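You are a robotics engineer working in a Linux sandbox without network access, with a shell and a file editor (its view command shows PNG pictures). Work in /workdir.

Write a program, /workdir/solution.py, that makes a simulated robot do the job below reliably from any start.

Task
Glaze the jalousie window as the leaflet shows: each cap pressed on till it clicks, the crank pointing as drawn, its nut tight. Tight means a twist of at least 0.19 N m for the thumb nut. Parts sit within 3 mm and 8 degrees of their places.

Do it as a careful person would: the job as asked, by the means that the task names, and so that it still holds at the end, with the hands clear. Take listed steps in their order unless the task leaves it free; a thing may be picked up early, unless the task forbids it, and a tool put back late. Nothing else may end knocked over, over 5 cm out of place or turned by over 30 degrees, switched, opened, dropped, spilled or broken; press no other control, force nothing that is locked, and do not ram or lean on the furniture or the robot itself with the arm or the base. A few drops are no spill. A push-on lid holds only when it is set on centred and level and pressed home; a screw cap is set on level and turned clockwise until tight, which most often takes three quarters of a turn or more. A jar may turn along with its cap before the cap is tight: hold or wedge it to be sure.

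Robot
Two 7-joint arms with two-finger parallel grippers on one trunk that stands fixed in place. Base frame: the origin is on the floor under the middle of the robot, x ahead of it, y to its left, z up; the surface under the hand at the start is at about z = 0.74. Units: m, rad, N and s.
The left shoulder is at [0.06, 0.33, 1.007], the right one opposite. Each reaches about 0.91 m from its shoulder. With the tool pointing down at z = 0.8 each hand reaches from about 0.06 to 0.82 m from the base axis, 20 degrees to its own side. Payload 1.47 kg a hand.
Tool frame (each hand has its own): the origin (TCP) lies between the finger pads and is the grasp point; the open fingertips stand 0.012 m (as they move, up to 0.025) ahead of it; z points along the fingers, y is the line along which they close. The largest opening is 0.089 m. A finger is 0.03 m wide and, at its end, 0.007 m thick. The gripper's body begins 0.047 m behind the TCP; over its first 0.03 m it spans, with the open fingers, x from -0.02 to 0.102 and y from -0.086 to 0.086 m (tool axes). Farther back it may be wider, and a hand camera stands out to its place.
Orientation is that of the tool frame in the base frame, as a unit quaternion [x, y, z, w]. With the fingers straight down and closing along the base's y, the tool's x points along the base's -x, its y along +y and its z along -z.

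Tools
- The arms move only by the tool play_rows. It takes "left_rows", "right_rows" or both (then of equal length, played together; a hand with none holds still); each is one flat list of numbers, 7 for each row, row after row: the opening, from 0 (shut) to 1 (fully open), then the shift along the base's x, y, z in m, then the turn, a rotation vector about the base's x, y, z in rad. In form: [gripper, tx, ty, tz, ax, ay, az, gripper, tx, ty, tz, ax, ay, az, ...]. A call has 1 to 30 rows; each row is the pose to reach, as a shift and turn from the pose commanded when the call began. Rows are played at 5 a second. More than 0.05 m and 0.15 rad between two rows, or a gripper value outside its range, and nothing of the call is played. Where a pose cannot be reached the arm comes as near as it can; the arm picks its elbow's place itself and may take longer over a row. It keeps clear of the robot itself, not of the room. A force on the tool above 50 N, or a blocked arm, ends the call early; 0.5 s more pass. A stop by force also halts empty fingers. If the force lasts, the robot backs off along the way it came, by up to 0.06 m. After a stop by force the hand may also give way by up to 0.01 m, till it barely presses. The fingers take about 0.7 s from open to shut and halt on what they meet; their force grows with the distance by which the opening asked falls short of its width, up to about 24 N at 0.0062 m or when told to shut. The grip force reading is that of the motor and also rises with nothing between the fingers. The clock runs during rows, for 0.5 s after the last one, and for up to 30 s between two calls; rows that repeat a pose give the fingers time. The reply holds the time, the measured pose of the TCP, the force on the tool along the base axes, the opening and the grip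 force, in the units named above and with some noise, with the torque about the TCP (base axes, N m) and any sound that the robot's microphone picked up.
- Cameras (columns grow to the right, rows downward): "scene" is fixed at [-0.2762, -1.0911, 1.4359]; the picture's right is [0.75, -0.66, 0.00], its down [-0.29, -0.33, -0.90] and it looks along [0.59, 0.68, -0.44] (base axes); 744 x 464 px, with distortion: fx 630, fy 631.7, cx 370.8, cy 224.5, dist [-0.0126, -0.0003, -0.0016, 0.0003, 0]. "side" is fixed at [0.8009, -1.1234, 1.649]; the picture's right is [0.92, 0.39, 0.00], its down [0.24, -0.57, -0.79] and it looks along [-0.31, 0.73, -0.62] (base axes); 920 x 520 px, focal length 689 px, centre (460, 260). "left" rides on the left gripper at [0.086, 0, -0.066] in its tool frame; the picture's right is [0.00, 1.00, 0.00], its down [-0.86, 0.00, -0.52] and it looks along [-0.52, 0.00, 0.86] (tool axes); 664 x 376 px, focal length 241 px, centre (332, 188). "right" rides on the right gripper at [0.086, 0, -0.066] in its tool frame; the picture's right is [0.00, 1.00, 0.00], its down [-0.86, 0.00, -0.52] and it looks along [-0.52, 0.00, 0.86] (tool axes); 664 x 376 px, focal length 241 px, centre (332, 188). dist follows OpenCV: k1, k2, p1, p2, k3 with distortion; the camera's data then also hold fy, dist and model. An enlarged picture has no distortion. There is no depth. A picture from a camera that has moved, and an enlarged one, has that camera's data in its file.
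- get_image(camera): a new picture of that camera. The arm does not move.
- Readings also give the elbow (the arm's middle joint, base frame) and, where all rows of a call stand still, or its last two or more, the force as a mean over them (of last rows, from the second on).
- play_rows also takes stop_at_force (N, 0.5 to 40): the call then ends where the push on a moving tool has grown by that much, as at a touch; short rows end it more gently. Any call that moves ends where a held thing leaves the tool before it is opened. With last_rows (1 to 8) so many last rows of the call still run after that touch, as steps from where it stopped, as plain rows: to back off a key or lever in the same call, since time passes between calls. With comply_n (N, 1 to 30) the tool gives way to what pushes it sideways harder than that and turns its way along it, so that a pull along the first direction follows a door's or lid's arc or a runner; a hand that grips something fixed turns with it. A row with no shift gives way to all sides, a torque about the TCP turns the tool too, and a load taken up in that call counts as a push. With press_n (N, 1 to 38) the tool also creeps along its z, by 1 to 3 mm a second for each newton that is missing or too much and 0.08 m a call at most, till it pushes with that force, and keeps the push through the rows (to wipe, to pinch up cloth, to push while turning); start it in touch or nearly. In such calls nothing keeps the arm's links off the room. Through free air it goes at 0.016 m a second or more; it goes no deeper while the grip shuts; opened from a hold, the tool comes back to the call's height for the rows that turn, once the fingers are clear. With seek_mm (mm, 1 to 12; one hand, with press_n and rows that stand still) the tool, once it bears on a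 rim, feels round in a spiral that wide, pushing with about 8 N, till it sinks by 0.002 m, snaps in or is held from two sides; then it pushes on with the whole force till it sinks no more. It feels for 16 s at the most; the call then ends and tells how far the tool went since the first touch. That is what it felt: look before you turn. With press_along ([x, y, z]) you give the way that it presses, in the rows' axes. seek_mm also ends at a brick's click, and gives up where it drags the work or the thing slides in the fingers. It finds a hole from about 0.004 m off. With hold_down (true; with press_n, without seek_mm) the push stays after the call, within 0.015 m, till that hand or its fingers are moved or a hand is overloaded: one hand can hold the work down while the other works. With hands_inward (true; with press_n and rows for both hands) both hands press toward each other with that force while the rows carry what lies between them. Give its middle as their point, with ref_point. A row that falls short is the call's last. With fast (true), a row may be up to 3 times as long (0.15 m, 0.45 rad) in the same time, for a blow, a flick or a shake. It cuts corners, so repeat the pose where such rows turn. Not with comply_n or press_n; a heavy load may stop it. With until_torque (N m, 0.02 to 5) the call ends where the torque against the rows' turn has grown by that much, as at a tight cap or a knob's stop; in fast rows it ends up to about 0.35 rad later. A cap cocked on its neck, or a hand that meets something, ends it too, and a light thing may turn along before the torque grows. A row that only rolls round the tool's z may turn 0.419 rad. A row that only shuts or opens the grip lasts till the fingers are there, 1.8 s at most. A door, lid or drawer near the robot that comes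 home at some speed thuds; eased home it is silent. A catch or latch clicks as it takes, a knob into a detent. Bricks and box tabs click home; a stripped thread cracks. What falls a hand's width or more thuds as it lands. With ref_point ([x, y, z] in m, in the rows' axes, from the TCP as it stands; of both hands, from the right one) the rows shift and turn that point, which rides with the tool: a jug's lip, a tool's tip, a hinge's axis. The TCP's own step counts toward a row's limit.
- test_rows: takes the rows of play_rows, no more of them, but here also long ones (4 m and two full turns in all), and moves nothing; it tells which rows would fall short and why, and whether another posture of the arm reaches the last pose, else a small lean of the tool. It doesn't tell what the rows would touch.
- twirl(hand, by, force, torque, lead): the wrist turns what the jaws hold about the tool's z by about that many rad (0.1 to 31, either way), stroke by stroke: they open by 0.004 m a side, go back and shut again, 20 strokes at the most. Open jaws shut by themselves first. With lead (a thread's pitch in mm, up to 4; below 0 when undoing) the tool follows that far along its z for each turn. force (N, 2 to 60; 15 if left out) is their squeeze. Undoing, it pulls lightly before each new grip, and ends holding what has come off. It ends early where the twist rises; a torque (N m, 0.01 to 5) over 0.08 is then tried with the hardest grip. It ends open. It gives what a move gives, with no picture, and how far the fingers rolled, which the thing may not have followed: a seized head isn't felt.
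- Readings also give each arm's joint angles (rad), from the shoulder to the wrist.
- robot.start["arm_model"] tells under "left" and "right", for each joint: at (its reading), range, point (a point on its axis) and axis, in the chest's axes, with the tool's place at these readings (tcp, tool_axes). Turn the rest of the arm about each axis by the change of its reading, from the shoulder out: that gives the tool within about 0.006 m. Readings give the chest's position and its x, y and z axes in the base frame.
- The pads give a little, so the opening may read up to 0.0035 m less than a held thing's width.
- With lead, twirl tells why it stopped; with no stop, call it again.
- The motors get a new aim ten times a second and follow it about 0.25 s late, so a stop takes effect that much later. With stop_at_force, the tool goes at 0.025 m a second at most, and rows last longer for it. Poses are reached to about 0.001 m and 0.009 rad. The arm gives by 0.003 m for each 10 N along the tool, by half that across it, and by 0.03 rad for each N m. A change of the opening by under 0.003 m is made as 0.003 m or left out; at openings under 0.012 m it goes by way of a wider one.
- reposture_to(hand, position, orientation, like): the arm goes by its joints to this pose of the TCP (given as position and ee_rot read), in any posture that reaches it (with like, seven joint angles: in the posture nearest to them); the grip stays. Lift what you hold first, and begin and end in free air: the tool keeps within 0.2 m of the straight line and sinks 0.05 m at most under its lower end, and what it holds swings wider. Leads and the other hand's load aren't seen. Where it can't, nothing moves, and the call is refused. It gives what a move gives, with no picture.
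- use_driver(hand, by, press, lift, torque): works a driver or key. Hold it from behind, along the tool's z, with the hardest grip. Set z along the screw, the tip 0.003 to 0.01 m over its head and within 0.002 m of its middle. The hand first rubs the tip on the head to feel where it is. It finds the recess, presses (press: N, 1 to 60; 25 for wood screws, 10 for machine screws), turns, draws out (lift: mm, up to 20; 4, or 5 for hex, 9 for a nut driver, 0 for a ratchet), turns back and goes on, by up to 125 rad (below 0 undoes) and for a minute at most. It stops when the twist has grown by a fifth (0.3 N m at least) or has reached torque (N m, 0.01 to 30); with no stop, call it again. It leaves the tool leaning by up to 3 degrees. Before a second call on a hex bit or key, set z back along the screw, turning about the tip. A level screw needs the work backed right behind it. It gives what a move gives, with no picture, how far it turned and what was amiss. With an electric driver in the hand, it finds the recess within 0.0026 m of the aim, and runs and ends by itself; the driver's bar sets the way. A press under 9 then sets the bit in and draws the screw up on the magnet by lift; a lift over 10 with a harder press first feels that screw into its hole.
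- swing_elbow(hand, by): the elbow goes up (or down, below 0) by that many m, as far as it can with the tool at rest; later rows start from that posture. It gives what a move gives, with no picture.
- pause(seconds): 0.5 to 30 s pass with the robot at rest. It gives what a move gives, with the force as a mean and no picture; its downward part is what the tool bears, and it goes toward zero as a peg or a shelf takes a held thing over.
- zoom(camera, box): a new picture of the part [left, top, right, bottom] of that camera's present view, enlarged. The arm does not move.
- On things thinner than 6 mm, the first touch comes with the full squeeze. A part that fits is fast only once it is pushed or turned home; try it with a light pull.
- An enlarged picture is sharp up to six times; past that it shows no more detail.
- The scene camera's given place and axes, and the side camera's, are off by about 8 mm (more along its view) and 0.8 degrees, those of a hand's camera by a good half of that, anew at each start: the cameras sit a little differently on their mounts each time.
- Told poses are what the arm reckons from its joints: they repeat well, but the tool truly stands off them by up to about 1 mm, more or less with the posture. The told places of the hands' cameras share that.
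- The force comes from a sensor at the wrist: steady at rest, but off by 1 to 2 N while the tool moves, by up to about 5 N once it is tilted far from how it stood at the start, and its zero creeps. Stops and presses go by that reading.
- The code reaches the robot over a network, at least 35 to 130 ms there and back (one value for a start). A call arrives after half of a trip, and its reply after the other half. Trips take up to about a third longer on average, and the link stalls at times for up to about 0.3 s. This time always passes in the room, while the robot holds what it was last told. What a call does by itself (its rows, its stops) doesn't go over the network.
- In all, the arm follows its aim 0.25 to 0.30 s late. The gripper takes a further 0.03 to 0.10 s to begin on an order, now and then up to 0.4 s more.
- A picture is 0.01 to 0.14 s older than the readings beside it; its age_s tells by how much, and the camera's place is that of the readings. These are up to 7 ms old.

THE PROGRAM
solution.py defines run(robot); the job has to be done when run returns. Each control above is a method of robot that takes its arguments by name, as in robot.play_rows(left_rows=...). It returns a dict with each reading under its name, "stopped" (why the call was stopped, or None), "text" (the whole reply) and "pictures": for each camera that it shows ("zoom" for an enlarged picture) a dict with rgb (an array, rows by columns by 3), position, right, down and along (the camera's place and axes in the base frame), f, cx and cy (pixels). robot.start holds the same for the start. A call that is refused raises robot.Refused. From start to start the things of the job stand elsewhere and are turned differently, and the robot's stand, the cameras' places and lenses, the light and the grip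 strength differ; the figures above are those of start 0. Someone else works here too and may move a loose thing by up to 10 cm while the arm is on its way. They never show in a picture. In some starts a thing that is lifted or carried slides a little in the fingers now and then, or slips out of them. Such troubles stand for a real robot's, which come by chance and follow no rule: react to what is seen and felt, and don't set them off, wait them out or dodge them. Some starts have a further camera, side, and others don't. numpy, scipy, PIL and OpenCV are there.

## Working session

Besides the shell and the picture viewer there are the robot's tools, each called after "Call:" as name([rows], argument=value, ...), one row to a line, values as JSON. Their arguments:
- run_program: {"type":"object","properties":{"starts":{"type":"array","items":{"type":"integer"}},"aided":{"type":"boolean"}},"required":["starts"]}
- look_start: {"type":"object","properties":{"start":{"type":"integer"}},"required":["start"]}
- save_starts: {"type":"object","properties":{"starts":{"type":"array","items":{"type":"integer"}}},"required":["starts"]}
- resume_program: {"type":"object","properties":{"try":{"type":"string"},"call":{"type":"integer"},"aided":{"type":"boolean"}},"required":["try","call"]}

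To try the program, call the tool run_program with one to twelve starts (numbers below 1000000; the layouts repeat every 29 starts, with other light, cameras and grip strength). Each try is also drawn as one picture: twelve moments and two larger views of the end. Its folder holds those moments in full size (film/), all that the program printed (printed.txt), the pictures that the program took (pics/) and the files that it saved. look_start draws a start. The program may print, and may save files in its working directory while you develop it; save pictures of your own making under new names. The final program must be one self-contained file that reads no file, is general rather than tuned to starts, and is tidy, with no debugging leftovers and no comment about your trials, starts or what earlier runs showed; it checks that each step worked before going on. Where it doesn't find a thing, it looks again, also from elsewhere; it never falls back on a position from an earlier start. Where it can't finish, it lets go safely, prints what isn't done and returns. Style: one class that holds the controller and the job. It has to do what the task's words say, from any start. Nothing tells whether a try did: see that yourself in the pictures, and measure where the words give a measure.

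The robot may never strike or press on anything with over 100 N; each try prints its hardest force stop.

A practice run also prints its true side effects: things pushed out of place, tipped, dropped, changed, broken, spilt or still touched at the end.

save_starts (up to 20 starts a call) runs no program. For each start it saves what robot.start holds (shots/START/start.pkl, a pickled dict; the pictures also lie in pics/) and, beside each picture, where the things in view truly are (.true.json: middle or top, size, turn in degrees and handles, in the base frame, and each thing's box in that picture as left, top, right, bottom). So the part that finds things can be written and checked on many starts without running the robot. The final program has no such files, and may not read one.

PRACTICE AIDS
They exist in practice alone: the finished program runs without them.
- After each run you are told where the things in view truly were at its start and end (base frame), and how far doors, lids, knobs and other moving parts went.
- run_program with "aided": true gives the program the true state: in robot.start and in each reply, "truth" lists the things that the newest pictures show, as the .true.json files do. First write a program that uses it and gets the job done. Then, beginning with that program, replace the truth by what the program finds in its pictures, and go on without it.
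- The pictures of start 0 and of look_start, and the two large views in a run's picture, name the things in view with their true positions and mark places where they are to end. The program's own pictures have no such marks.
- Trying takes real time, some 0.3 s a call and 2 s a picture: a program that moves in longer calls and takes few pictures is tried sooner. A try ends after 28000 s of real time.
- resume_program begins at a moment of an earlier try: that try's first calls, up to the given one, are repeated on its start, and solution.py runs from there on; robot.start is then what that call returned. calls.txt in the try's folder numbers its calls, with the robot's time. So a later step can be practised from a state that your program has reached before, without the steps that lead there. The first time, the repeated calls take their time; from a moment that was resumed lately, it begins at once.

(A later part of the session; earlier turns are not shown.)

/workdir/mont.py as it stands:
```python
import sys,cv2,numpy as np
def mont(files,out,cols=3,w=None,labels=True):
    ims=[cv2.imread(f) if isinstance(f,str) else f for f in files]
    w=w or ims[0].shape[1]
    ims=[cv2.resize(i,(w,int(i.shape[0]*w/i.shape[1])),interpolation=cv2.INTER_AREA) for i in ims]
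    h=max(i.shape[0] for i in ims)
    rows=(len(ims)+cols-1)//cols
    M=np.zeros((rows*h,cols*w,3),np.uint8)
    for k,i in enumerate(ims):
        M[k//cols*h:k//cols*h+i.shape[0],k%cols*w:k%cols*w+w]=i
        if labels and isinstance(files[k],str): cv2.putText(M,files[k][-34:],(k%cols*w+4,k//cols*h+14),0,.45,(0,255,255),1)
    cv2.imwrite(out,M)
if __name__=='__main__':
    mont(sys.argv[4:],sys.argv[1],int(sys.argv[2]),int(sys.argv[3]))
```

```bash
cd /workdir; cat src/d_find.py; cat hooks.py inject.py full.py lg sm
```

```text
# ---------------------------------------------------------------- finding things

CELL = 0.002
CHART = np.mgrid[0.1:1.15:CELL, -0.9:0.9:CELL].transpose(1, 2, 0)


def chart(view, image, z):
    """The image as seen from straight above, for things at the level z; zero outside the picture."""
    pixels = project(view, np.dstack([CHART, np.full(CHART.shape[:2], z)])).astype(np.float32)
    return cv2.remap(image.astype(np.float32), pixels[..., 0], pixels[..., 1], cv2.INTER_LINEAR)


def outline(view, solids, grow=0):
    """The pixels that the solids cover."""
    mask = np.zeros(view.rgb.shape[:2], np.uint8)
    for s in solids:
        corners = np.clip(project(view, corners_of([s])), -2e4, 2e4)
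        cv2.fillConvexPoly(mask, cv2.convexHull(np.round(corners).astype(np.int32)), 1)
    return cv2.dilate(mask, np.ones((2 * grow + 1, 2 * grow + 1), np.uint8)) > 0


def yellowness(view):
    """1 on the table, in light or shade; 0 on grey, black and white things; about 2 on brass."""
    blue = cv2.GaussianBlur(np.log((view.rgb[..., 2] + 3.0) / (view.rgb[..., 0] + 3.0)), (0, 0), 0.7)
    bare = (blue < -0.5) & (view.rgb[..., 0] > 90)
    return blue / (np.median(blue[bare]) if bare.any() else -1.0)


def greyness(view, glare=False):
    """From 0 to 1; with glare, what is bright enough to be washed-out brass does not count as grey."""
    return np.clip((0.85 - yellowness(view)) / 0.4, 0, 1) * (view.rgb[..., 0] < 222 if glare else 1)


def contrast_template(inside, around):
    return inside / inside.sum() - around / around.sum()


def search(plan, template, radius, yaws, z, allowed=True):
    """The flat pose and the score of the template's best match on a chart."""
    x, y = np.mgrid[-int(radius / CELL):int(radius / CELL) + 1, -int(radius / CELL):int(radius / CELL) + 1] * CELL
    best = Record(merit=-np.inf)
    for yaw in yaws:
        kernel = template(x * np.cos(yaw) + y * np.sin(yaw), y * np.cos(yaw) - x * np.sin(yaw))
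        scores = cv2.filter2D(plan, -1, kernel.astype(np.float32), borderType=cv2.BORDER_CONSTANT) * allowed
        if scores.max() > best.merit:
            best = Record(place=flat(*CHART[np.unravel_index(scores.argmax(), scores.shape)], z, yaw), merit=scores.max())
    return best


def zone(origin, xs, ys):
    """The chart's cells within these ranges of origin's axes."""
    x, y = ((CHART - origin[:2, 3]) @ origin[:2, :2]).transpose(2, 0, 1)
    return (x > xs[0]) & (x < xs[1]) & (y > ys[0]) & (y < ys[1])


def find_frame(views, table):
    """The frame's place, roughly: a grey ring on the table."""
    def ring(x, y):
        off = np.maximum(abs(x) - 0.124, abs(y) - 0.211)
        return contrast_template(abs(off) < 0.008, abs(abs(off) - 0.022) < 0.008)

    plan = sum(chart(v, greyness(v) * (v.rgb.max(2) > 50), table + 0.0443) for v in views) / len(views)
    return search(plan, ring, 0.3, np.arange(-20, 21, 2) * DEG, table)


def find_leaflet(view, frame):
    """The middle of the leaflet's foot: the near edge of a white board behind the frame."""
    def foot(x, y):
        board = (x > 0) & (x < 0.016)
        return (contrast_template(board & (abs(y) < 0.21), (x < 0) & (x > -0.016) & (abs(y) < 0.21))
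                + contrast_template(board & (abs(abs(y) - 0.19) < 0.02), board & (abs(abs(y) - 0.23) < 0.02))) / 2

    white = greyness(view) * (view.rgb.max(2) > 90) * ~outline(view, moved(frame, FRAME_BULK), 2)
    return search(chart(view, white, frame[2, 3]), foot, 0.26, yaw_of(frame) + np.arange(-20, 21, 1.5) * DEG, frame[2, 3],
                  zone(frame, (0.15, 0.45), (-0.25, 0.25)))


def slat_row(offsets, z=0.0):
    """Slats side by side, sampled so densely that their short ends count nearly as much as their long edges."""
    return model([s for y in offsets for s in moved(shift(0, y, z), SHAPES["slat"].solids)], 0.0004, most=20)


def find_holder(view, frame, offsets):
    """The holder's place, from the slats that stand at these offsets in it."""
    def tops(x, y):
        off = np.min([abs(y - offset) for offset in offsets], 0)
        edges = (off < 0.0045) & (abs(x) < 0.11)
        return contrast_template(edges, (abs(x) < 0.14) & (off < 0.012) & ~edges)

    bulk = moved(frame, FRAME_BULK)
    slope = np.linalg.norm(np.concatenate([cv2.Sobel(view.smooth, -1, *axis) for axis in ((1, 0), (0, 1))], 2), axis=2) / 8
    slope = slope / (slope + 8) * ~outline(view, [*bulk, *view.screens], 2)
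    rough = search(chart(view, slope, frame[2, 3] + SLAT_REST + SLAT_HEIGHT), tops, 0.17, np.arange(-70, 70, 2.5) * DEG,
                   frame[2, 3], zone(frame, (-0.2, 0.3), (0.2, 0.65)) & table_top(view, frame[2, 3])).place
    row = slat_row(offsets, SLAT_REST)
    fits = [fit([view], row, rough @ shift(x, y), [0.01, 0.005, 0.0005, 0, 0, 0.03], (0.008, 0.004, 0.002),
                [*bulk, *moved(rough @ shift(x, y), [HOLDER])], grid([0.006, 0.004, 0, 0, 0, 0.025], 5))
            for x, y in product((-0.012, 0, 0.012), (-0.04, 0, 0.04))]
    for found in fits:
        found.colours = [slat_colour(view, found.place @ shift(0, y, SLAT_REST)) for y in offsets]
    return max(fits, key=lambda found: found.merit - found.colours.count(None))


def slat_colour(view, place):
    """Green or frosted, by the slat's top face; None if the table shows there."""
    pixels = project(view, apply(place, [(x, 0, SLAT_HEIGHT) for x in np.linspace(-0.09, 0.09, 19)]))
    u, v = np.round(pixels[in_picture(view, pixels)]).astype(int).T
    if len(u) < 5:
        return None
    red, green, _ = np.median(view.rgb[v, u], 0)
    return "green" if green > 1.1 * red else "frosted" if np.median(greyness(view)[v, u]) > 0.5 else None


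def table_top(view, table):
    """The chart's cells that lie on the table as far as this picture shows it."""
    bare = chart(view, (greyness(view) == 0) & (view.rgb[..., 0] > 110), table) > 0.5
    count, labels, stats, _ = cv2.connectedComponentsWithStats(cv2.erode(bare.astype(np.uint8), np.ones((9, 9))))
    top = np.zeros(bare.shape, np.uint8)
    wide = np.isin(labels, 1 + np.flatnonzero(stats[1:, cv2.CC_STAT_AREA] > 2500))
    if wide.any():
        cv2.fillConvexPoly(top, cv2.convexHull(cv2.findNonZero(wide.astype(np.uint8))), 1)
    return top > 0


def spot_parts(view, table, hidden):
    """Rough places of small parts on the table, outside the hidden pixels: a list of (kind, flat poses to try)."""
    def disc(plan, radius):
        n = int(radius / CELL)
        kernel = (np.hypot(*np.mgrid[-n:n + 1, -n:n + 1]) <= radius / CELL).astype(np.float32)
        return cv2.filter2D(plan, -1, kernel / kernel.sum())

    clear = chart(view, ~hidden, table + 0.013) * table_top(view, table)
    grey = chart(view, greyness(view), table + 0.013) * clear
    light = chart(view, np.log(view.rgb[..., 0] + 10.0), table + 0.013)
    spots = []
    count, labels = cv2.connectedComponents((disc(grey, 0.0045) > 0.6).astype(np.uint8))
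    for label in range(1, count):
        cells = CHART[labels == label]
        middle = cells.mean(0)
        axis = np.linalg.eigh((cells - middle).T @ (cells - middle))[1][:, 1]
        if 0.05 < np.ptp(cells @ axis) < 0.14:
            spots.append(("crank", [flat(*middle + way * (((cells - middle) @ way).min() + 0.011), table,
                                         np.arctan2(way[1], way[0])) for way in (axis, -axis)]))
    ring = (abs(np.hypot(*np.mgrid[-4:5, -4:5]) - 3.6) < 0.6).astype(np.uint8)
    holes = (cv2.erode(light, ring) - disc(light, 0.002)) * (disc(clear, 0.005) > 0.95)
    holes *= disc(chart(view, greyness(view, glare=True), table + 0.013) * clear, 0.012) < 0.3
    brass = disc(chart(view, yellowness(view) > 1.4, table + 0.013) * clear, 0.009)
    for kind, scores, most in (("nut", holes / 0.15, 2), ("nut", brass / 0.35, 2), ("cap", disc(grey, 0.0125) / 0.45, 14)):
        for _ in range(most):
            cell = np.unravel_index(scores.argmax(), scores.shape)
            if scores[cell] < 1:
                break
            spots.append((kind, [flat(*CHART[cell], table, 0)]))
            scores = scores * (np.linalg.norm(CHART - CHART[cell], axis=2) > 0.02)
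    return spots


def fit_lying(view, kind, place, screens):
    """Fits a part that lies on the table, from a rough place."""
    spin = 0.15 if kind == "crank" else 0.3
    return fit([view], SHAPES[kind], place, [0.01, 0.01, 0.0004, 0, 0, spin], (0.008, 0.003, 0.002, 0.0012), screens,
               grid([0.0064, 0.0064, 0, 0, 0, 0.6 * spin], 7), pose(apply(place, 0.007 * UP)))


def share_in_sight(view, kind, found):
    return found.seen / max(1, len(visible(Record(**{**vars(view), "screens": []}), SHAPES[kind], found.place)))


def underside_shows(view, kind, place, screens):
    """1 if the cap's mouth or the nut's boss shows where place has it, -1 if it should but does not, else 0."""
    probe = kind in UNDERSIDES and edge_probe(view, UNDERSIDES[kind], place, 0.001, screens)
    if not probe or unit(place[:3, 3] - view.camera[:3, 3]) @ place[:3, 2] < 0.2:
        return 0
    return 1 if np.percentile(probe.strength[:, 0], 25) > 0.45 else -1


def support(view, kind, place, screens):
    """Like a fit's merit, but lenient toward bevels, so that it falls only by the edges that are missing."""
    probe = edge_probe(view, SHAPES[kind], place, 0.003, screens)
    if probe is None:
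        return 0.0
    return (probe.strength / (1 + (probe.offsets / np.maximum(0.0008 * probe.scale[:, None], 0.6)) ** 2) ** 2).max(1).mean()


def fit_lies(view, kind, spots, screens):
    """Fits of the part at these flat poses in all its lies, the likeliest first."""
    fits = [Record(lie=index, **vars(fit_lying(view, kind, spot @ flat(0, 0, 0, yaw) @ rest.place, screens)))
            for (index, rest), spot in product(enumerate(LIES[kind]), spots) for yaw in rest.yaws]
    enough = max(1, *(found.seen for found in fits)) * (1 if kind == "crank" else 0.5)
    return sorted(fits, key=lambda f: 0.06 * (lean_of(f.place) > 1) - support(view, kind, f.place, screens) * min(1, f.seen / enough))


def recognise(view, kind, spots, screens):
    """The part that lies at one of these flat poses, any way up; None if the picture shows no such part there."""
    fits = fit_lies(view, kind, spots, screens)
    if kind != "crank":
        fits = fit_lies(view, kind, [flat(*apply(fits[0].place, 0.007 * UP)[:2], spots[0][2, 3], 0)], screens)
    reverse = next(found for found in fits if found.place[:3, 2] @ fits[0].place[:3, 2] < -0.5)
    best = max(fits[0], reverse, key=lambda found: underside_shows(view, kind, found.place, screens))
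    pixels = outline(view, moved(best.place, SHAPES[kind].solids)) & ~outline(view, [*screens, *view.screens])
    if best.merit < (0.27 if kind == "cap" else 0.21) or share_in_sight(view, kind, best) < 0.6 or not pixels.any():
        return None
    if greyness(view, glare=True)[pixels].mean() < 0.3 if kind == "nut" else greyness(view)[pixels].mean() > 0.3:
        return Record(kind=kind, place=best.place, lie=best.lie)


# ================= development hooks
import os,time,pickle,sys,traceback
np.set_printoptions(precision=1,suppress=True,linewidth=200)
DEV=Record(n=0,t0=time.time(),views=[],g=None,calls=0,verbose=False)
def mm(T): return np.r_[T[:3,3]*1e3,Rotation.from_matrix(T[:3,:3]).as_rotvec()/DEG].round(1)
def dump(v): return dict(rgb=cv2.imencode('.png',v.rgb)[1],told=v.told,camera=v.camera,f=v.f,centre=v.centre,opening=v.opening)
def show(v,items,tag):
    im=(255*(v.rgb[...,::-1]/255.)**.7).astype('uint8').copy()
    for m,T,*scr in items:
        for u in project(v,apply(T,m.points[visible(v,m,T,*scr)])): cv2.circle(im,tuple((u*16).astype(int)),12,(0,0,255),-1,cv2.LINE_AA,4)
    cv2.putText(im,tag,(4,16),0,.55,(255,255,0),2);DEV.n+=1;os.makedirs('fit',exist_ok=True);cv2.imwrite(f'fit/{DEV.n:03d}.jpg',im);return DEV.n
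class Spy:
    def __init__(s,r): s.r=r;s.start=r.start;s.Refused=r.Refused
    def __getattr__(s,n):
        def call(**k):
            o=getattr(s.r,n)(**k);DEV.calls+=1
            if n=='test_rows':
                if 'every row is in reach' not in o['text']: print(f'   [{DEV.calls}] test:',o['text'][:200])
            elif n not in('zoom','get_image'):
                if n=='reposture_to': print(f'   [{DEV.calls}] REPOSTURE',o[k['hand']+'_joint angles'])
                snd=[l for l in o['text'].split('\n') if any(w in l.lower() for w in('sound','click','thud','heard','crack','short'))]
                if o.get('stopped') or snd or DEV.verbose or n=='twirl': print(f'   [{DEV.calls}] t={o.get("t")} {n}',{a:b for a,b in k.items() if 'rows' not in a},'STOP' if o.get('stopped') else '',o.get('stopped') or '',(o['text'] if DEV.verbose>1 or n=='twirl' else snd))
            return o
        return call
_recognise=recognise
def recognise(v,kind,spots,scr):
    t=time.time();r=_recognise(v,kind,spots,scr)
    n=show(v,[(SHAPES[kind],r.place,scr)] if r else [],f'{kind} {r and r.lie}')
    pickle.dump(dict(view=dump(v),kind=kind,spots=spots,screens=scr,vscreens=v.screens),open(f'fit/{n:03d}.pkl','wb'))
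    print(f'   part#{n} {kind}',f'lie {r.lie} {mm(r.place)[[0,1,2]]} yaw {yaw_of(r.place@inverse(LIES[kind][r.lie].place))/DEG:.0f}' if r else f'none {mm(spots[0])[:2]}',f'{time.time()-t:.1f}s');return r
def save(g,name):
    pickle.dump({k:v for k,v in vars(g).items() if k not in('robot','reading')},open(f'{name}.pkl','wb'))
    print(f'== {name}: call {DEV.calls} t={g.reading["t"]:.0f} real={time.time()-DEV.t0:.0f}',flush=True)
def load(robot,f):
    g=Glazier.__new__(Glazier);vars(g).update(pickle.load(open(f,'rb')));g.robot=Spy(robot);g.reading=robot.start;return g

_LOG=open('log.txt','w')
_print=print
def print(*a,**k): _print(*a,file=_LOG,flush=True)
_fit=fit
def fit(views,shape,place,sigmas,reaches,screens=(),tries=None,pivot=None):
    r=_fit(views,shape,place,sigmas,reaches,screens,tries,pivot);who=sys._getframe(1).f_code.co_name
    if who=='<genexpr>' and shape is SHAPES['slat']: who='side'
    if who not in('fit_lying','<genexpr>') or who=='fit_lying' and sys._getframe(2).f_code.co_name=='come_down':
        P=place if pivot is None else pivot
        n=show(views[-1],[(shape,r.place,screens)],f'{who} m{r.merit:.2f} n{r.seen}')
        print(f'   fit#{n} [{DEV.calls}] {who} m{r.merit:.2f} n{r.seen} d',mm(inverse(P)@r.place@inverse(place)@P))
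        pickle.dump(dict(views=[dump(v) for v in views],place=place,found=r.place,pivot=pivot,screens=list(screens),vscreens=[v.screens for v in views]),open(f'fit/{n:03d}.pkl','wb'))
    return r
def desc(p):
    g=p.grasp;T=p.part.place@g.tool;return f"{p.part.kind} lie {p.part.lie} skew {g.skew/DEG:.0f} floor {g.floor*1e3:.0f} at {mm(p.part.place)[[0,1,5]]} {p.hand} cost {p.cost:.1f} pitch {g.pitch/DEG:.0f} slide {g.slide*1e3:.0f} w {g.width*1e3:.0f} open {p.opening*1e3:.0f} head {wrap(lean_and_spin(T[:3,:3])[1]+np.pi)/DEG:.0f}"
_take=Glazier.take
def take(s,plan,ready=False):
    print(f' take [{DEV.calls}]','ready' if ready else 'any',desc(plan));_take(s,plan,ready);print('   lifted t=',s.reading['t'],round(s.opening(plan.hand)*1e3,1),s.reading[plan.hand+'_grasp_force'],s.reading[plan.hand+'_force'])
Glazier.take=take
def guarded(f):
    def run(robot):
        try: f(robot)
        except Exception: print(traceback.format_exc());_print(traceback.format_exc()[-300:])
        _print('real',round(time.time()-DEV.t0))
    return run
def truth(g,hand,*names):
    for t in g.robot.get_image(camera=hand).get('truth') or []:
        if any(n in t['name'] for n in names): print('   truth',t['name'],t['centre'],'yaw',t['yaw'],'tilt',t['tilt'],t['foot_top_z'])
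_attempt=Glazier.attempt
def attempt(s,task,step):
    r=_attempt(s,task,step);save(s,task.replace(' ','_'));return r
Glazier.attempt=attempt
DEV.truth=None
_lower=Glazier.lower
def lower(s,hand,seat,height,force,step=.001):
    r=_lower(s,hand,seat,height,force,step)
    if s.load[hand].kind!='slat' or height<0 or r>height+.002: print(f'   [{DEV.calls}] lower to {height*1e3:.1f} f{force} -> {r*1e3:.1f}',mm(inverse(seat)@s.tool(hand)@s.load[hand].held),s.reading[hand+'_force'],'STOP' if s.reading['stopped'] else '')
    return r
Glazier.lower=lower
_drag=Glazier.drag
def drag(s,plan):
    print(f' drag [{DEV.calls}]',plan.hand,plan.part.kind,mm(plan.part.place)[[0,1,5]],plan.way*1e3,round(plan.grasp.cost,2));_drag(s,plan)
Glazier.drag=drag
import random
INJ=Record(rng=None,carry=0,drops=set(),armed=False)
_take2=Glazier.take
def take(s,plan,ready=False):
    _take2(s,plan,ready)
    if ready:
        INJ.carry+=1;INJ.armed=INJ.carry in INJ.drops or plan.part.kind in INJ.drops;INJ.drops.discard(plan.part.kind)
Glazier.take=take
_play=Glazier.play
def play(s,hand,poses,**o):
    if INJ.armed and hand in s.load and o.get('fast') and len(poses)>5:
        INJ.armed=False;k=INJ.rng.randint(len(poses)//2,len(poses)-1)
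        rows=np.reshape(s.rows(hand,poses[:k+1])[hand+'_rows'],(-1,7));rows[max(0,k-2):,0]=(s.load[hand].width+.012)/WIDEST
        s.reading=s.robot.play_rows(**{hand+'_rows':rows.ravel().tolist()},**o)
        r=dict(s.robot.play_rows(**{hand+'_rows':[0.]*7}));r['stopped']='the held thing left the tool'
        print('INJECT drop',s.load[hand].kind,'at',mm(inverse(s.frame)@s.tool(hand))[:3]);return s.heed(hand,r)
    return _play(s,hand,poses,**o)
Glazier.play=play
_aim=Glazier.aim
def aim(s,hand,*a):
    seat=_aim(s,hand,*a)
    if s.load[hand].kind=='crank' and INJ.skew: print('INJECT skew',INJ.skew);seat=seat@flat(0,0,0,INJ.skew*DEG);INJ.skew=0
    return seat
Glazier.aim=aim
@guarded
def run(robot):
    INJ.rng=r=random.Random(str(robot.start['right_joint angles'])+str(robot.start['pictures']['scene']['rgb'][:5,:5].tolist()))
    INJ.drops={r.randint(1,8),r.choice(['crank','nut'])};INJ.skew=r.choice([-5,5,4,0]);print('INJECT plan',INJ.drops,INJ.skew)
    Glazier(Spy(robot)).glaze()
@guarded
def run(robot):
    Glazier(Spy(robot)).glaze()
#!/bin/bash
# last log, shortened
d=${1:-$(ls -d /workdir/runs/* | tail -1)}; [ -d "$d" ] || d=$(ls -d /workdir/runs/$1* | tail -1)
sed -e 's/stopped in row \([0-9]*\) ([a-z]* hand): the force on the tool changed by as much as was asked.*got/row \1 force/' -e "s/'stop_at_force'/f/" -e 's/play_rows //' -e 's/  */ /g' -e 's/\[ /[/g' $d/log.txt | cut -c1-${W:-200}
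#!/bin/bash
# summary of all logs of a run
for d in /workdir/runs/$1_*; do echo "### $(basename $d)  $(grep '^==' $d/log.txt | tail -1)"; grep -E '^[A-Za-z]|left the tool|thud|crack|50 N|^  twist' $d/log.txt | sed -e 's/; the commanded pose is now the measured one//' -e 's/  */ /g' | cut -c1-${W:-170}; done
```

```bash
cd /workdir; W=140 ./sm 040
```

```text
### 040_start58  == the_thumb_nut: call 1195 t=1660 real=1412
INJECT plan {'nut', 6} 0
 [342] t=456.8 play_rows {'fast': True} ['heard: thud']
INJECT drop cap at [-56.4 -90.4 184.9]
near cap 2: the cap slipped from the fingers
 [532] t=725.2 play_rows {'fast': True} ['heard: thud']
INJECT drop nut at [-130. -172.8 153. ]
the thumb nut: the nut slipped from the fingers
the thumb nut: the fingers did not shut on the nut
the thumb nut: the fingers did not shut on the nut
the thumb nut: the nut cannot be gripped the right way
the thumb nut: no part that is needed is in sight and in reach
the thumb nut: the nut cannot be gripped the right way
the thumb nut: the nut cannot be gripped the right way
the thumb nut: the nut cannot be gripped the right way
Not done: the thumb nut
### 040_start59  == the_crank: call 659 t=864 real=820
INJECT plan {4, 'crank'} 4
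clearing the frame: a cap is no longer where it lay
 [360] t=485.8 play_rows {'fast': True} ['heard: thud']
INJECT drop cap at [ 167. -195.9 184.6]
far cap 4: the cap slipped from the fingers
INJECT drop crank at [ -80.8 -194.7 184.7]
the crank: the crank slipped from the fingers
the crank: no part that is needed is in sight and in reach
the crank: a crank is no longer where it lay
the crank: a crank is no longer where it lay
the crank: a crank is no longer where it lay
the crank: a crank is no longer where it lay
the crank: a crank is no longer where it lay
the crank: 1.138924606084815 is not a number from 0 to 1
clearing the hands: 1.138924606084815 is not a number from 0 to 1
clearing the hands: 1.138924606084815 is not a number from 0 to 1
clearing the hands: 1.138924606084815 is not a number from 0 to 1
Not done: the crank, the thumb nut
### 040_start60  == the_thumb_nut: call 1176 t=1592 real=1374
INJECT plan {'nut', 7} -5
 [354] t=451.9 play_rows {'fast': True} ['heard: thud']
INJECT drop cap at [-105.3 -42.6 166.6]
near cap 3: the cap slipped from the fingers
INJECT skew -5
 [480] t=634.3 play_rows {'fast': True} ['heard: thud']
INJECT drop nut at [-123. -197.9 184.8]
the thumb nut: the nut slipped from the fingers
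the thumb nut: the nut cannot be gripped the right way
the thumb nut: no part that is needed is in sight and in reach
the thumb nut: the nut cannot be gripped the right way
the thumb nut: the nut cannot be gripped the right way
the thumb nut: the nut cannot be gripped the right way
the thumb nut: no part that is needed is in sight and in reach
the thumb nut: no part that is needed is in sight and in reach
Not done: the thumb nut
### 040_start61  == the_thumb_nut: call 835 t=1146 real=1013
INJECT plan {'nut', 4} 5
clearing the frame: a cap is no longer where it lay
 [387] t=562.9 play_rows {'fast': True} ['heard: thud']
INJECT drop cap at [ 72.6 -104.3 184.7]
far cap 4: the cap slipped from the fingers
INJECT skew 5
 [541] t=784.3 play_rows {'fast': True} ['heard: thud, thud, thud']
INJECT drop nut at [-130.4 -180.5 119.9]
the thumb nut: the nut slipped from the fingers
the thumb nut: a nut is no longer where it lay
the thumb nut: no part that is needed is in sight and in reach
the thumb nut: no part that is needed is in sight and in reach
the thumb nut: a nut is no longer where it lay
the thumb nut: no part that is needed is in sight and in reach
the thumb nut: a nut is no longer where it lay
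the thumb nut: no part that is needed is in sight and in reach
Not done: the thumb nut
### 040_start63  == near_cap_4: call 925 t=1198 real=1075
INJECT plan {1, 'nut'} 5
 [150] t=219.0 play_rows {'stop_at_force': 2.5} STOP stopped in row 6 (right hand): the held thing left the tool []
clearing the frame: the cap slipped from the fingers
INJECT drop cap at [ 30. -99.4 185.1]
far cap 1: the cap slipped from the fingers
 [372] t=514.2 play_rows {'fast': True} STOP stopped in row 8 (right hand): the held thing left the tool ['heard: thud']
far cap 3: the cap slipped from the fingers
 [561] t=781.9 play_rows {'fast': True} STOP stopped in row 4 (right hand): the held thing left the tool ['heard: thud, thud']
near cap 4: the cap slipped from the fingers
near cap 4: no part that is needed is in sight and in reach
near cap 4: no part that is needed is in sight and in reach
near cap 4: no part that is needed is in sight and in reach
near cap 4: no part that is needed is in sight and in reach
near cap 4: no part that is needed is in sight and in reach
near cap 4: no part that is needed is in sight and in reach
near cap 4: no part that is needed is in sight and in reach
Not done: near cap 4, the crank, the thumb nut
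### 040_start66  == the_thumb_nut: call 681 t=931 real=836
INJECT plan {8, 'nut'} 0
 [440] t=587.1 play_rows {'fast': True} ['heard: thud']
INJECT drop cap at [-105.3 -134.6 166.1]
near cap 4: the cap slipped from the fingers
 [577] t=784.9 play_rows {'fast': True} ['heard: thud']
INJECT drop nut at [ -66.4 -224.6 185.7]
the thumb nut: the nut slipped from the fingers
The window is glazed.
### 040_start69  == the_crank: call 596 t=819 real=747
INJECT plan {'crank', 3} 0
 [349] t=485.7 play_rows {'fast': True} ['heard: thud']
INJECT drop cap at [ 58.2 -111.3 184.9]
far cap 3: the cap slipped from the fingers
 [567] t=780.4 play_rows {'fast': True} ['heard: thud']
INJECT drop crank at [-131.6 -191.9 154.2]
the crank: the crank slipped from the fingers
the crank: 1.138924606084815 is not a number from 0 to 1
the crank: 1.138924606084815 is not a number from 0 to 1
the crank: 1.138924606084815 is not a number from 0 to 1
the crank: 1.138924606084815 is not a number from 0 to 1
the crank: 1.138924606084815 is not a number from 0 to 1
the crank: 1.138924606084815 is not a number from 0 to 1
the crank: 1.138924606084815 is not a number from 0 to 1
clearing the hands: 1.138924606084815 is not a number from 0 to 1
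clearing the hands: 1.138924606084815 is not a number from 0 to 1
clearing the hands: 1.138924606084815 is not a number from 0 to 1
Not done: the crank, the thumb nut
### 040_start71  == the_thumb_nut: call 760 t=960 real=872
INJECT plan {4, 'nut'} 0
 [335] t=442.1 play_rows {'fast': True} ['heard: thud']
INJECT drop cap at [ 77.1 -101.6 184.7]
far cap 4: the cap slipped from the fingers
 [521] t=695.0 play_rows {'fast': True} ['heard: thud, thud']
INJECT drop nut at [-129.5 -226.2 185.4]
the thumb nut: the nut slipped from the fingers
the thumb nut: a nut is no longer where it lay
the thumb nut: a nut is no longer where it lay
the thumb nut: no part that is needed is in sight and in reach
the thumb nut: no part that is needed is in sight and in reach
the thumb nut: no part that is needed is in sight and in reach
the thumb nut: no part that is needed is in sight and in reach
the thumb nut: a nut is no longer where it lay
Not done: the thumb nut
```

```bash
cd /workdir; W=190 ./lg runs/040_start58 | sed -n '/INJECT drop nut/,$p' | grep -v 'sight_frame' | head -90
```

```text
INJECT drop nut at [-130. -172.8 153. ]
the thumb nut: the nut slipped from the fingers
 part#190 nut lie 2 [298.7 -388.5 753. ] yaw 3 1.0s
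 take [540] any nut lie 2 skew 0 floor 4 at [298.7 -388.5 -0. ] right cost 1.1 pitch -25 slide 8 w 25 open 39 head -87
 fit#191 [543] fit_lying m0.49 n125 d [0.8 4.6 0.1 0. 0. 3.5]
the thumb nut: the fingers did not shut on the nut
 part#193 nut lie 2 [297.8 -383.8 753. ] yaw 3 1.0s
 take [553] any nut lie 2 skew 0 floor 4 at [297.8 -383.8 -0. ] right cost 1.1 pitch -25 slide 8 w 25 open 39 head 93
 fit#194 [556] fit_lying m0.44 n125 d [2. 0.6 0.1 -0. 0. 2. ]
the thumb nut: the fingers did not shut on the nut
 part#196 nut lie 2 [301.8 -390. 753. ] yaw -0 1.0s
 take [568] any nut lie 2 skew 0 floor 4 at [301.8 -390. -0. ] right cost 1.2 pitch 55 slide -8 w 25 open 39 head 90
 fit#197 [571] fit_lying m0.61 n128 d [1.3 3.1 0. -0. 0. -7.4]
 lifted t= 791.2 24.5 27.7 [0.4, -0.6, 0.2]
 [581] t=802.4 {f: 2.5} STOP row 22 force []
 [581] lower to -8.0 f2.5 -> 1.1 [0.4 0. 1.1 0.2 -0.2 -0.2] [0.6, -0.5, 1.0] STOP
 part#199 nut lie 1 [428.8 -270.3 752.2] yaw 180 1.0s
 take [588] any nut lie 1 skew 0 floor 4 at [428.8 -270.3 127.1] right cost 3.2 pitch 20 slide 0 w 25 open 39 head 90
 fit#200 [591] fit_lying m0.37 n120 d [0.8 1. 0.1 0. -0. 0.8]
 lifted t= 820.0 24.5 28.0 [0.5, -0.1, 0.2]
 [599] t=827.9 {f: 2.5} STOP row 23 force []
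 [599] lower to -8.0 f2.5 -> 0.1 [-0.9 -0.8 0.1 -0.1 0.1 0.2] [0.3, 0.3, 0.6] STOP
 part#202 nut lie 1 [431. -271.8 752.2] yaw -180 1.0s
 take [606] any nut lie 1 skew 0 floor 4 at [431. -271.8 -127.2] right cost 3.2 pitch 20 slide 0 w 25 open 39 head 90
 fit#203 [609] fit_lying m0.38 n120 d [0.9 1.2 0.1 0. -0. -0.9]
 lifted t= 846.4 23.9 27.8 [0.3, 0.2, 0.0]
 [618] t=854.2 {f: 2.5} STOP row 22 force []
 [618] lower to -8.0 f2.5 -> -0.1 [-0.5 0. -0.1 0.2 0.2 0. ] [0.7, 0.5, 0.3] STOP
 part#205 nut lie 1 [430.4 -273.7 752.2] yaw -180 1.0s
 take [625] any nut lie 1 skew 0 floor 4 at [430.4 -273.7 -127.1] right cost 3.2 pitch 20 slide 0 w 25 open 39 head 90
 fit#206 [628] fit_lying m0.38 n120 d [0.9 1. 0.1 0. -0. 1.8]
 lifted t= 872.9 24.5 28.2 [0.8, 0.6, 0.3]
 [637] t=880.9 {f: 2.5} STOP row 23 force []
 [637] lower to -8.0 f2.5 -> -0.3 [0.5 0.3 -0.3 -0.2 0.1 -0.2] [0.3, 0.2, 0.7] STOP
 part#208 nut lie 1 [429.3 -273.7 752.2] yaw 179 1.1s
 take [644] any nut lie 1 skew 0 floor 4 at [429.3 -273.7 126.7] right cost 3.2 pitch 20 slide 0 w 25 open 39 head 89
 fit#209 [647] fit_lying m0.41 n120 d [0.9 0.7 0.1 0. -0. 1.9]
 lifted t= 899.8 24.5 28.1 [0.3, -0.7, 0.6]
 [656] t=908.5 {f: 2.5} STOP row 23 force []
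 [656] lower to -8.0 f2.5 -> -0.3 [-0.8 -0.1 -0.3 0.1 -0. 0.2] [0.8, -0.1, 0.6] STOP
 part#211 nut lie 1 [430.6 -272.7 752.2] yaw 179 1.3s
 take [663] any nut lie 1 skew 0 floor 4 at [430.6 -272.7 126.7] right cost 3.2 pitch 20 slide 0 w 25 open 39 head 89
 fit#212 [666] fit_lying m0.36 n120 d [0.9 0.8 0.1 0. -0. -0. ]
 lifted t= 925.3 23.9 27.6 [0.0, 0.1, 0.5]
 [673] t=933.3 {f: 2.5} STOP row 23 force []
 [673] lower to -8.0 f2.5 -> 0.2 [0.1 -0.4 0.2 0.1 0.2 0.3] [0.5, -0.6, 0.6] STOP
 part#214 nut lie 1 [429.9 -273.3 752.2] yaw -178 1.1s
 take [680] any nut lie 1 skew 0 floor 4 at [429.9 -273.3 -126.5] right cost 3.2 pitch 20 slide 0 w 25 open 39 head 92
 fit#215 [683] fit_lying m0.39 n120 d [0.9 0.8 0.1 0. -0. 1. ]
 lifted t= 951.4 24.5 27.9 [0.6, -0.1, 0.3]
 [691] t=959.5 {f: 2.5} STOP row 23 force []
 [691] lower to -8.0 f2.5 -> -0.1 [-0.3 0.1 -0.1 0.2 0.2 0.2] [0.7, -0.3, 0.7] STOP
 part#217 nut lie 1 [430.1 -273.5 752.2] yaw 179 1.2s
 take [698] any nut lie 1 skew 0 floor 4 at [430.1 -273.5 126.8] right cost 3.2 pitch 20 slide 0 w 25 open 39 head 89
 fit#218 [701] fit_lying m0.39 n120 d [0.9 0.9 0.1 0. -0. 0.1]
 lifted t= 978.1 23.9 28.1 [0.7, -0.3, 0.2]
 [710] t=986.1 {f: 2.5} STOP row 23 force []
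 [710] lower to -8.0 f2.5 -> -0.2 [0.4 0.2 -0.2 -0. -0.2 -0.3] [0.6, -0.3, 1.7] STOP
 part#220 nut none [430. -266.] 1.4s
the thumb nut: the nut cannot be gripped the right way
 part#222 nut lie 1 [430.1 -273.5 752.2] yaw 178 0.9s
 take [721] any nut lie 1 skew 0 floor 4 at [430.1 -273.5 126.2] right cost 3.2 pitch 20 slide 0 w 25 open 39 head 88
 fit#223 [724] fit_lying m0.38 n120 d [0.4 1.5 0.1 0. -0. 3. ]
 lifted t= 1009.7 23.9 28.0 [0.8, -0.6, -0.2]
 [733] t=1017.5 {f: 2.5} STOP row 23 force []
 [733] lower to -8.0 f2.5 -> -0.1 [-0.1 0. -0.1 -0.2 0. -0. ] [0.7, -0.1, 0.3] STOP
 part#225 nut none [430. -266.] 1.0s
the thumb nut: no part that is needed is in sight and in reach
 part#227 nut lie 1 [429.6 -273.1 752.2] yaw 177 0.9s
 take [744] any nut lie 1 skew 0 floor 4 at [429.6 -273.1 125.8] right cost 3.2 pitch 20 slide 0 w 25 open 39 head 87
 fit#228 [747] fit_lying m0.36 n119 d [0.4 1. 0.1 0. -0. 3. ]
 lifted t= 1040.6 23.9 27.7 [0.5, 0.0, 0.0]
 [756] t=1048.4 {f: 2.5} STOP row 23 force []
 [756] lower to -8.0 f2.5 -> 0.0 [-0.3 -0.7 0. 0. -0. -0. ] [0.7, -0.3, 0.2] STOP
 part#230 nut lie 1 [430.3 -272.2 752.2] yaw 180 1.1s
 take [763] any nut lie 1 skew 0 floor 4 at [430.3 -272.2 127.1] right cost 3.2 pitch 20 slide 0 w 25 open 39 head 90
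 fit#231 [766] fit_lying m0.37 n120 d [0.4 0.6 0.1 0. -0. 0.8]
 lifted t= 1067.7 24.5 27.9 [0.3, 0.2, 0.0]
 [775] t=1075.5 {f: 2.5} STOP row 23 force []
 [775] lower to -8.0 f2.5 -> -0.1 [0.3 -0.8 -0.1 -0. 0.1 0. ] [0.9, 0.1, 0.5] STOP
 part#233 nut lie 1 [429.5 -273. 752.2] yaw 179 1.3s
 take [782] any nut lie 1 skew 0 floor 4 at [429.5 -273. 126.7] right cost 3.2 pitch 20 slide 0 w 25 open 39 head 89
 fit#234 [785] fit_lying m0.40 n120 d [0.9 1. 0.1 0. -0. 1.9]
 lifted t= 1094.4 24.5 27.5 [0.6, 0.2, 0.1]
 [794] t=1102.4 {f: 2.5} STOP row 23 force []
 [794] lower to -8.0 f2.5 -> 0.1 [-0.1 0. 0.1 0.1 -0. 0.1] [0.5, -0.2, 1.1] STOP
 part#236 nut lie 1 [429.9 -273.1 752.2] yaw 178 1.4s
 take [801] any nut lie 1 skew 0 floor 4 at [429.9 -273.1 126.3] right cost 3.2 pitch 20 slide 0 w 25 open 39 head 88
 fit#237 [804] fit_lying m0.41 n120 d [0.9 1. 0.1 0. -0. 3. ]
 lifted t= 1122.0 24.5 28.0 [0.6, -0.4, -0.1]
```

```bash
cd /workdir; for s in 59 69; do echo "## $s"; W=170 ./lg runs/040_start$s | sed -n '/INJECT drop crank/,$p' | grep -v 'sight_frame' | head -24; done; for s in 61 71; do echo "## $s"; W=170 ./lg runs/040_start$s | sed -n '/INJECT drop nut/,$p' | grep -v 'sight_frame' | head -22; done
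```

```text
## 59
INJECT drop crank at [-80.8 -194.7 184.7]
the crank: the crank slipped from the fingers
 part#211 nut lie 0 [301.1 -234.6 740.2] yaw 1 0.9s
 part#214 crank none [342.2 -87.2] 0.5s
 part#216 crank none [326.6 -93.8] 0.4s
 part#218 crank lie 0 [296.8 -118.8 740.2] yaw 34 0.5s
 take [526] ready crank lie 0 skew 0 floor 2 at [296.8 -118.8 34. ] right cost 1.2 pitch 10 slide 0 w 24 open 38 head 34
 fit#219 [529] fit_lying m0.20 n184 d [-2.8 -1.1 0. -0. -0. 1.5]
 lifted t= 708.9 26.8 26.4 [0.3, 0.0, -0.4]
 [536] t=717.1 {f: 2.5} STOP row 24 force []
 [536] lower to -8.0 f2.5 -> 0.3 [0.2 0.2 0.3 -0.1 -0. -0.1] [0.2, -0.1, 1.2] STOP
 part#221 crank none [359. -488.] 0.6s
 part#222 crank none [411. -134.5] 0.5s
the crank: no part that is needed is in sight and in reach
 part#224 crank none [399.8 -143.6] 0.5s
 part#225 nut lie 0 [301.6 -235. 740.2] yaw -0 1.2s
 part#227 crank none [397.1 -128.8] 0.7s
 part#229 crank lie 0 [343.2 -129.8 740.1] yaw -4 0.5s
 take [557] ready crank lie 0 skew 0 floor 2 at [343.2 -129.8 -3.5] right cost 1.0 pitch 20 slide 0 w 24 open 38 head 176
 fit#230 [561] fit_lying m0.16 n193 d [1.6 -1.4 0. -0. -0. -0.7]
the crank: a crank is no longer where it lay
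 part#232 crank none [399.9 -143.8] 0.5s
 part#233 nut lie 0 [301.5 -234.6 740.2] yaw -1 0.9s
 part#235 crank none [395.3 -128.8] 0.6s
## 69
INJECT drop crank at [-131.6 -191.9 154.2]
the crank: the crank slipped from the fingers
 part#211 nut lie 0 [491.1 -514.3 739.6] yaw 2 1.1s
 part#213 crank lie 2 [493.7 -378.8 751.6] yaw 103 0.5s
 take [579] any crank lie 2 skew 0 floor 4 at [493.7 -378.8 81.2] right cost 3.1 pitch 20 slide 0 w 12 open 26 head -77
 fit#214 [582] fit_lying m0.37 n138 d [-0.2 -0.6 0.1 0. 0. 0.1]
 lifted t= 803.3 11.9 22.8 [0.5, -0.5, -0.2]
 [589] t=811.7 {f: 2.5} STOP row 22 force []
 [589] lower to -8.0 f2.5 -> 0.1 [0.4 -0.3 0.1 0.2 -0.1 0.1] [0.6, -0.2, 0.7] STOP
 part#216 crank lie 3 [582. -329. 755.3] yaw -116 0.6s
 take [596] any crank lie 3 skew 0 floor 4 at [582. -329. 12.6] right cost 1.0 pitch -25 slide 8 w 87 open 101 head -26
the crank: 1.138924606084815 is not a number from 0 to 1
the crank: 1.138924606084815 is not a number from 0 to 1
the crank: 1.138924606084815 is not a number from 0 to 1
the crank: 1.138924606084815 is not a number from 0 to 1
the crank: 1.138924606084815 is not a number from 0 to 1
the crank: 1.138924606084815 is not a number from 0 to 1
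the crank: 1.138924606084815 is not a number from 0 to 1
== the_crank: call 596 t=819 real=747
clearing the hands: 1.138924606084815 is not a number from 0 to 1
clearing the hands: 1.138924606084815 is not a number from 0 to 1
clearing the hands: 1.138924606084815 is not a number from 0 to 1
Not done: the crank, the thumb nut
## 61
INJECT drop nut at [-130.4 -180.5 119.9]
the thumb nut: the nut slipped from the fingers
 part#220 nut none [862. -538.] 1.0s
 part#221 nut lie 1 [517.1 -534.3 751.3] yaw 68 1.0s
 take [559] any nut lie 1 skew 0 floor 4 at [517.1 -534.3 52.7] right cost 1.0 pitch -25 slide 8 w 25 open 39 head -22
 fit#222 [562] fit_lying m0.04 n104 d [0.2 -3.8 -0. -0. -0. -0.8]
the thumb nut: a nut is no longer where it lay
 part#227 nut none [956. -536.] 1.0s
 part#228 nut none [520. -538.] 0.9s
 part#233 nut none [918. -540.] 0.8s
 part#238 nut none [968. 736.] 0.8s
the thumb nut: no part that is needed is in sight and in reach
 part#240 nut none [460. -54.] 0.9s
 part#243 nut none [950. -536.] 1.2s
 part#244 nut none [520. -540.] 0.9s
 part#249 nut none [916. -540.] 0.9s
the thumb nut: no part that is needed is in sight and in reach
 part#257 nut none [954. -536.] 0.9s
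 part#258 nut none [520. -538.] 0.9s
 part#263 nut none [788. -540.] 0.9s
 part#264 nut lie 1 [500.3 -539.3 751.3] yaw -105 0.9s
 take [695] any nut lie 1 skew 0 floor 4 at [500.3 -539.3 -80.3] right cost 3.2 pitch 20 slide 0 w 13 open 27 head -105
## 71
INJECT drop nut at [-129.5 -226.2 185.4]
the thumb nut: the nut slipped from the fingers
 part#200 nut none [568. -638.] 1.0s
 part#201 nut none [1002. -634.] 1.3s
 part#204 nut none [894. 640.] 0.9s
 part#205 nut lie 1 [863. 646.3 752.2] yaw -116 0.9s
 drag [549] left nut [863. 646.3 -87.6] [0. -55. 0.] 1.41
 fit#206 [552] fit_lying m0.03 n124 d [1.2 -1.2 -0. 0. 0. 1.6]
the thumb nut: a nut is no longer where it lay
 part#211 nut lie 1 [564.2 -635.4 752.2] yaw 68 0.9s
 take [574] any nut lie 1 skew 0 floor 4 at [564.2 -635.4 52.5] right cost 2.0 pitch -12 slide 8 w 25 open 39 head -22
 fit#212 [577] fit_lying m0.03 n104 d [3.2 -6. -0. -0. -0. -3. ]
the thumb nut: a nut is no longer where it lay
 part#217 nut none [568. -638.] 1.0s
 part#218 nut none [1000. -636.] 1.0s
 part#221 nut none [832. 640.] 1.1s
 part#222 nut none [894. 640.] 1.7s
the thumb nut: no part that is needed is in sight and in reach
 part#232 nut none [568. -638.] 1.1s
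 part#233 nut none [1002. -636.] 1.1s
 part#236 nut none [832. 640.] 1.2s
 part#237 nut none [860. 640.] 0.8s
```

```bash
cd /workdir; rm -f v/a.png; python3 mont.py v/a.png 3 620 runs/040_start59/fit/{214,218,219,221,229,230}.jpg runs/040_start69/fit/{213,216}.jpg runs/040_start61/fit/221.jpg runs/040_start71/fit/{205,211}.jpg runs/040_start58/fit/220.jpg
```

```text
(no output)
```

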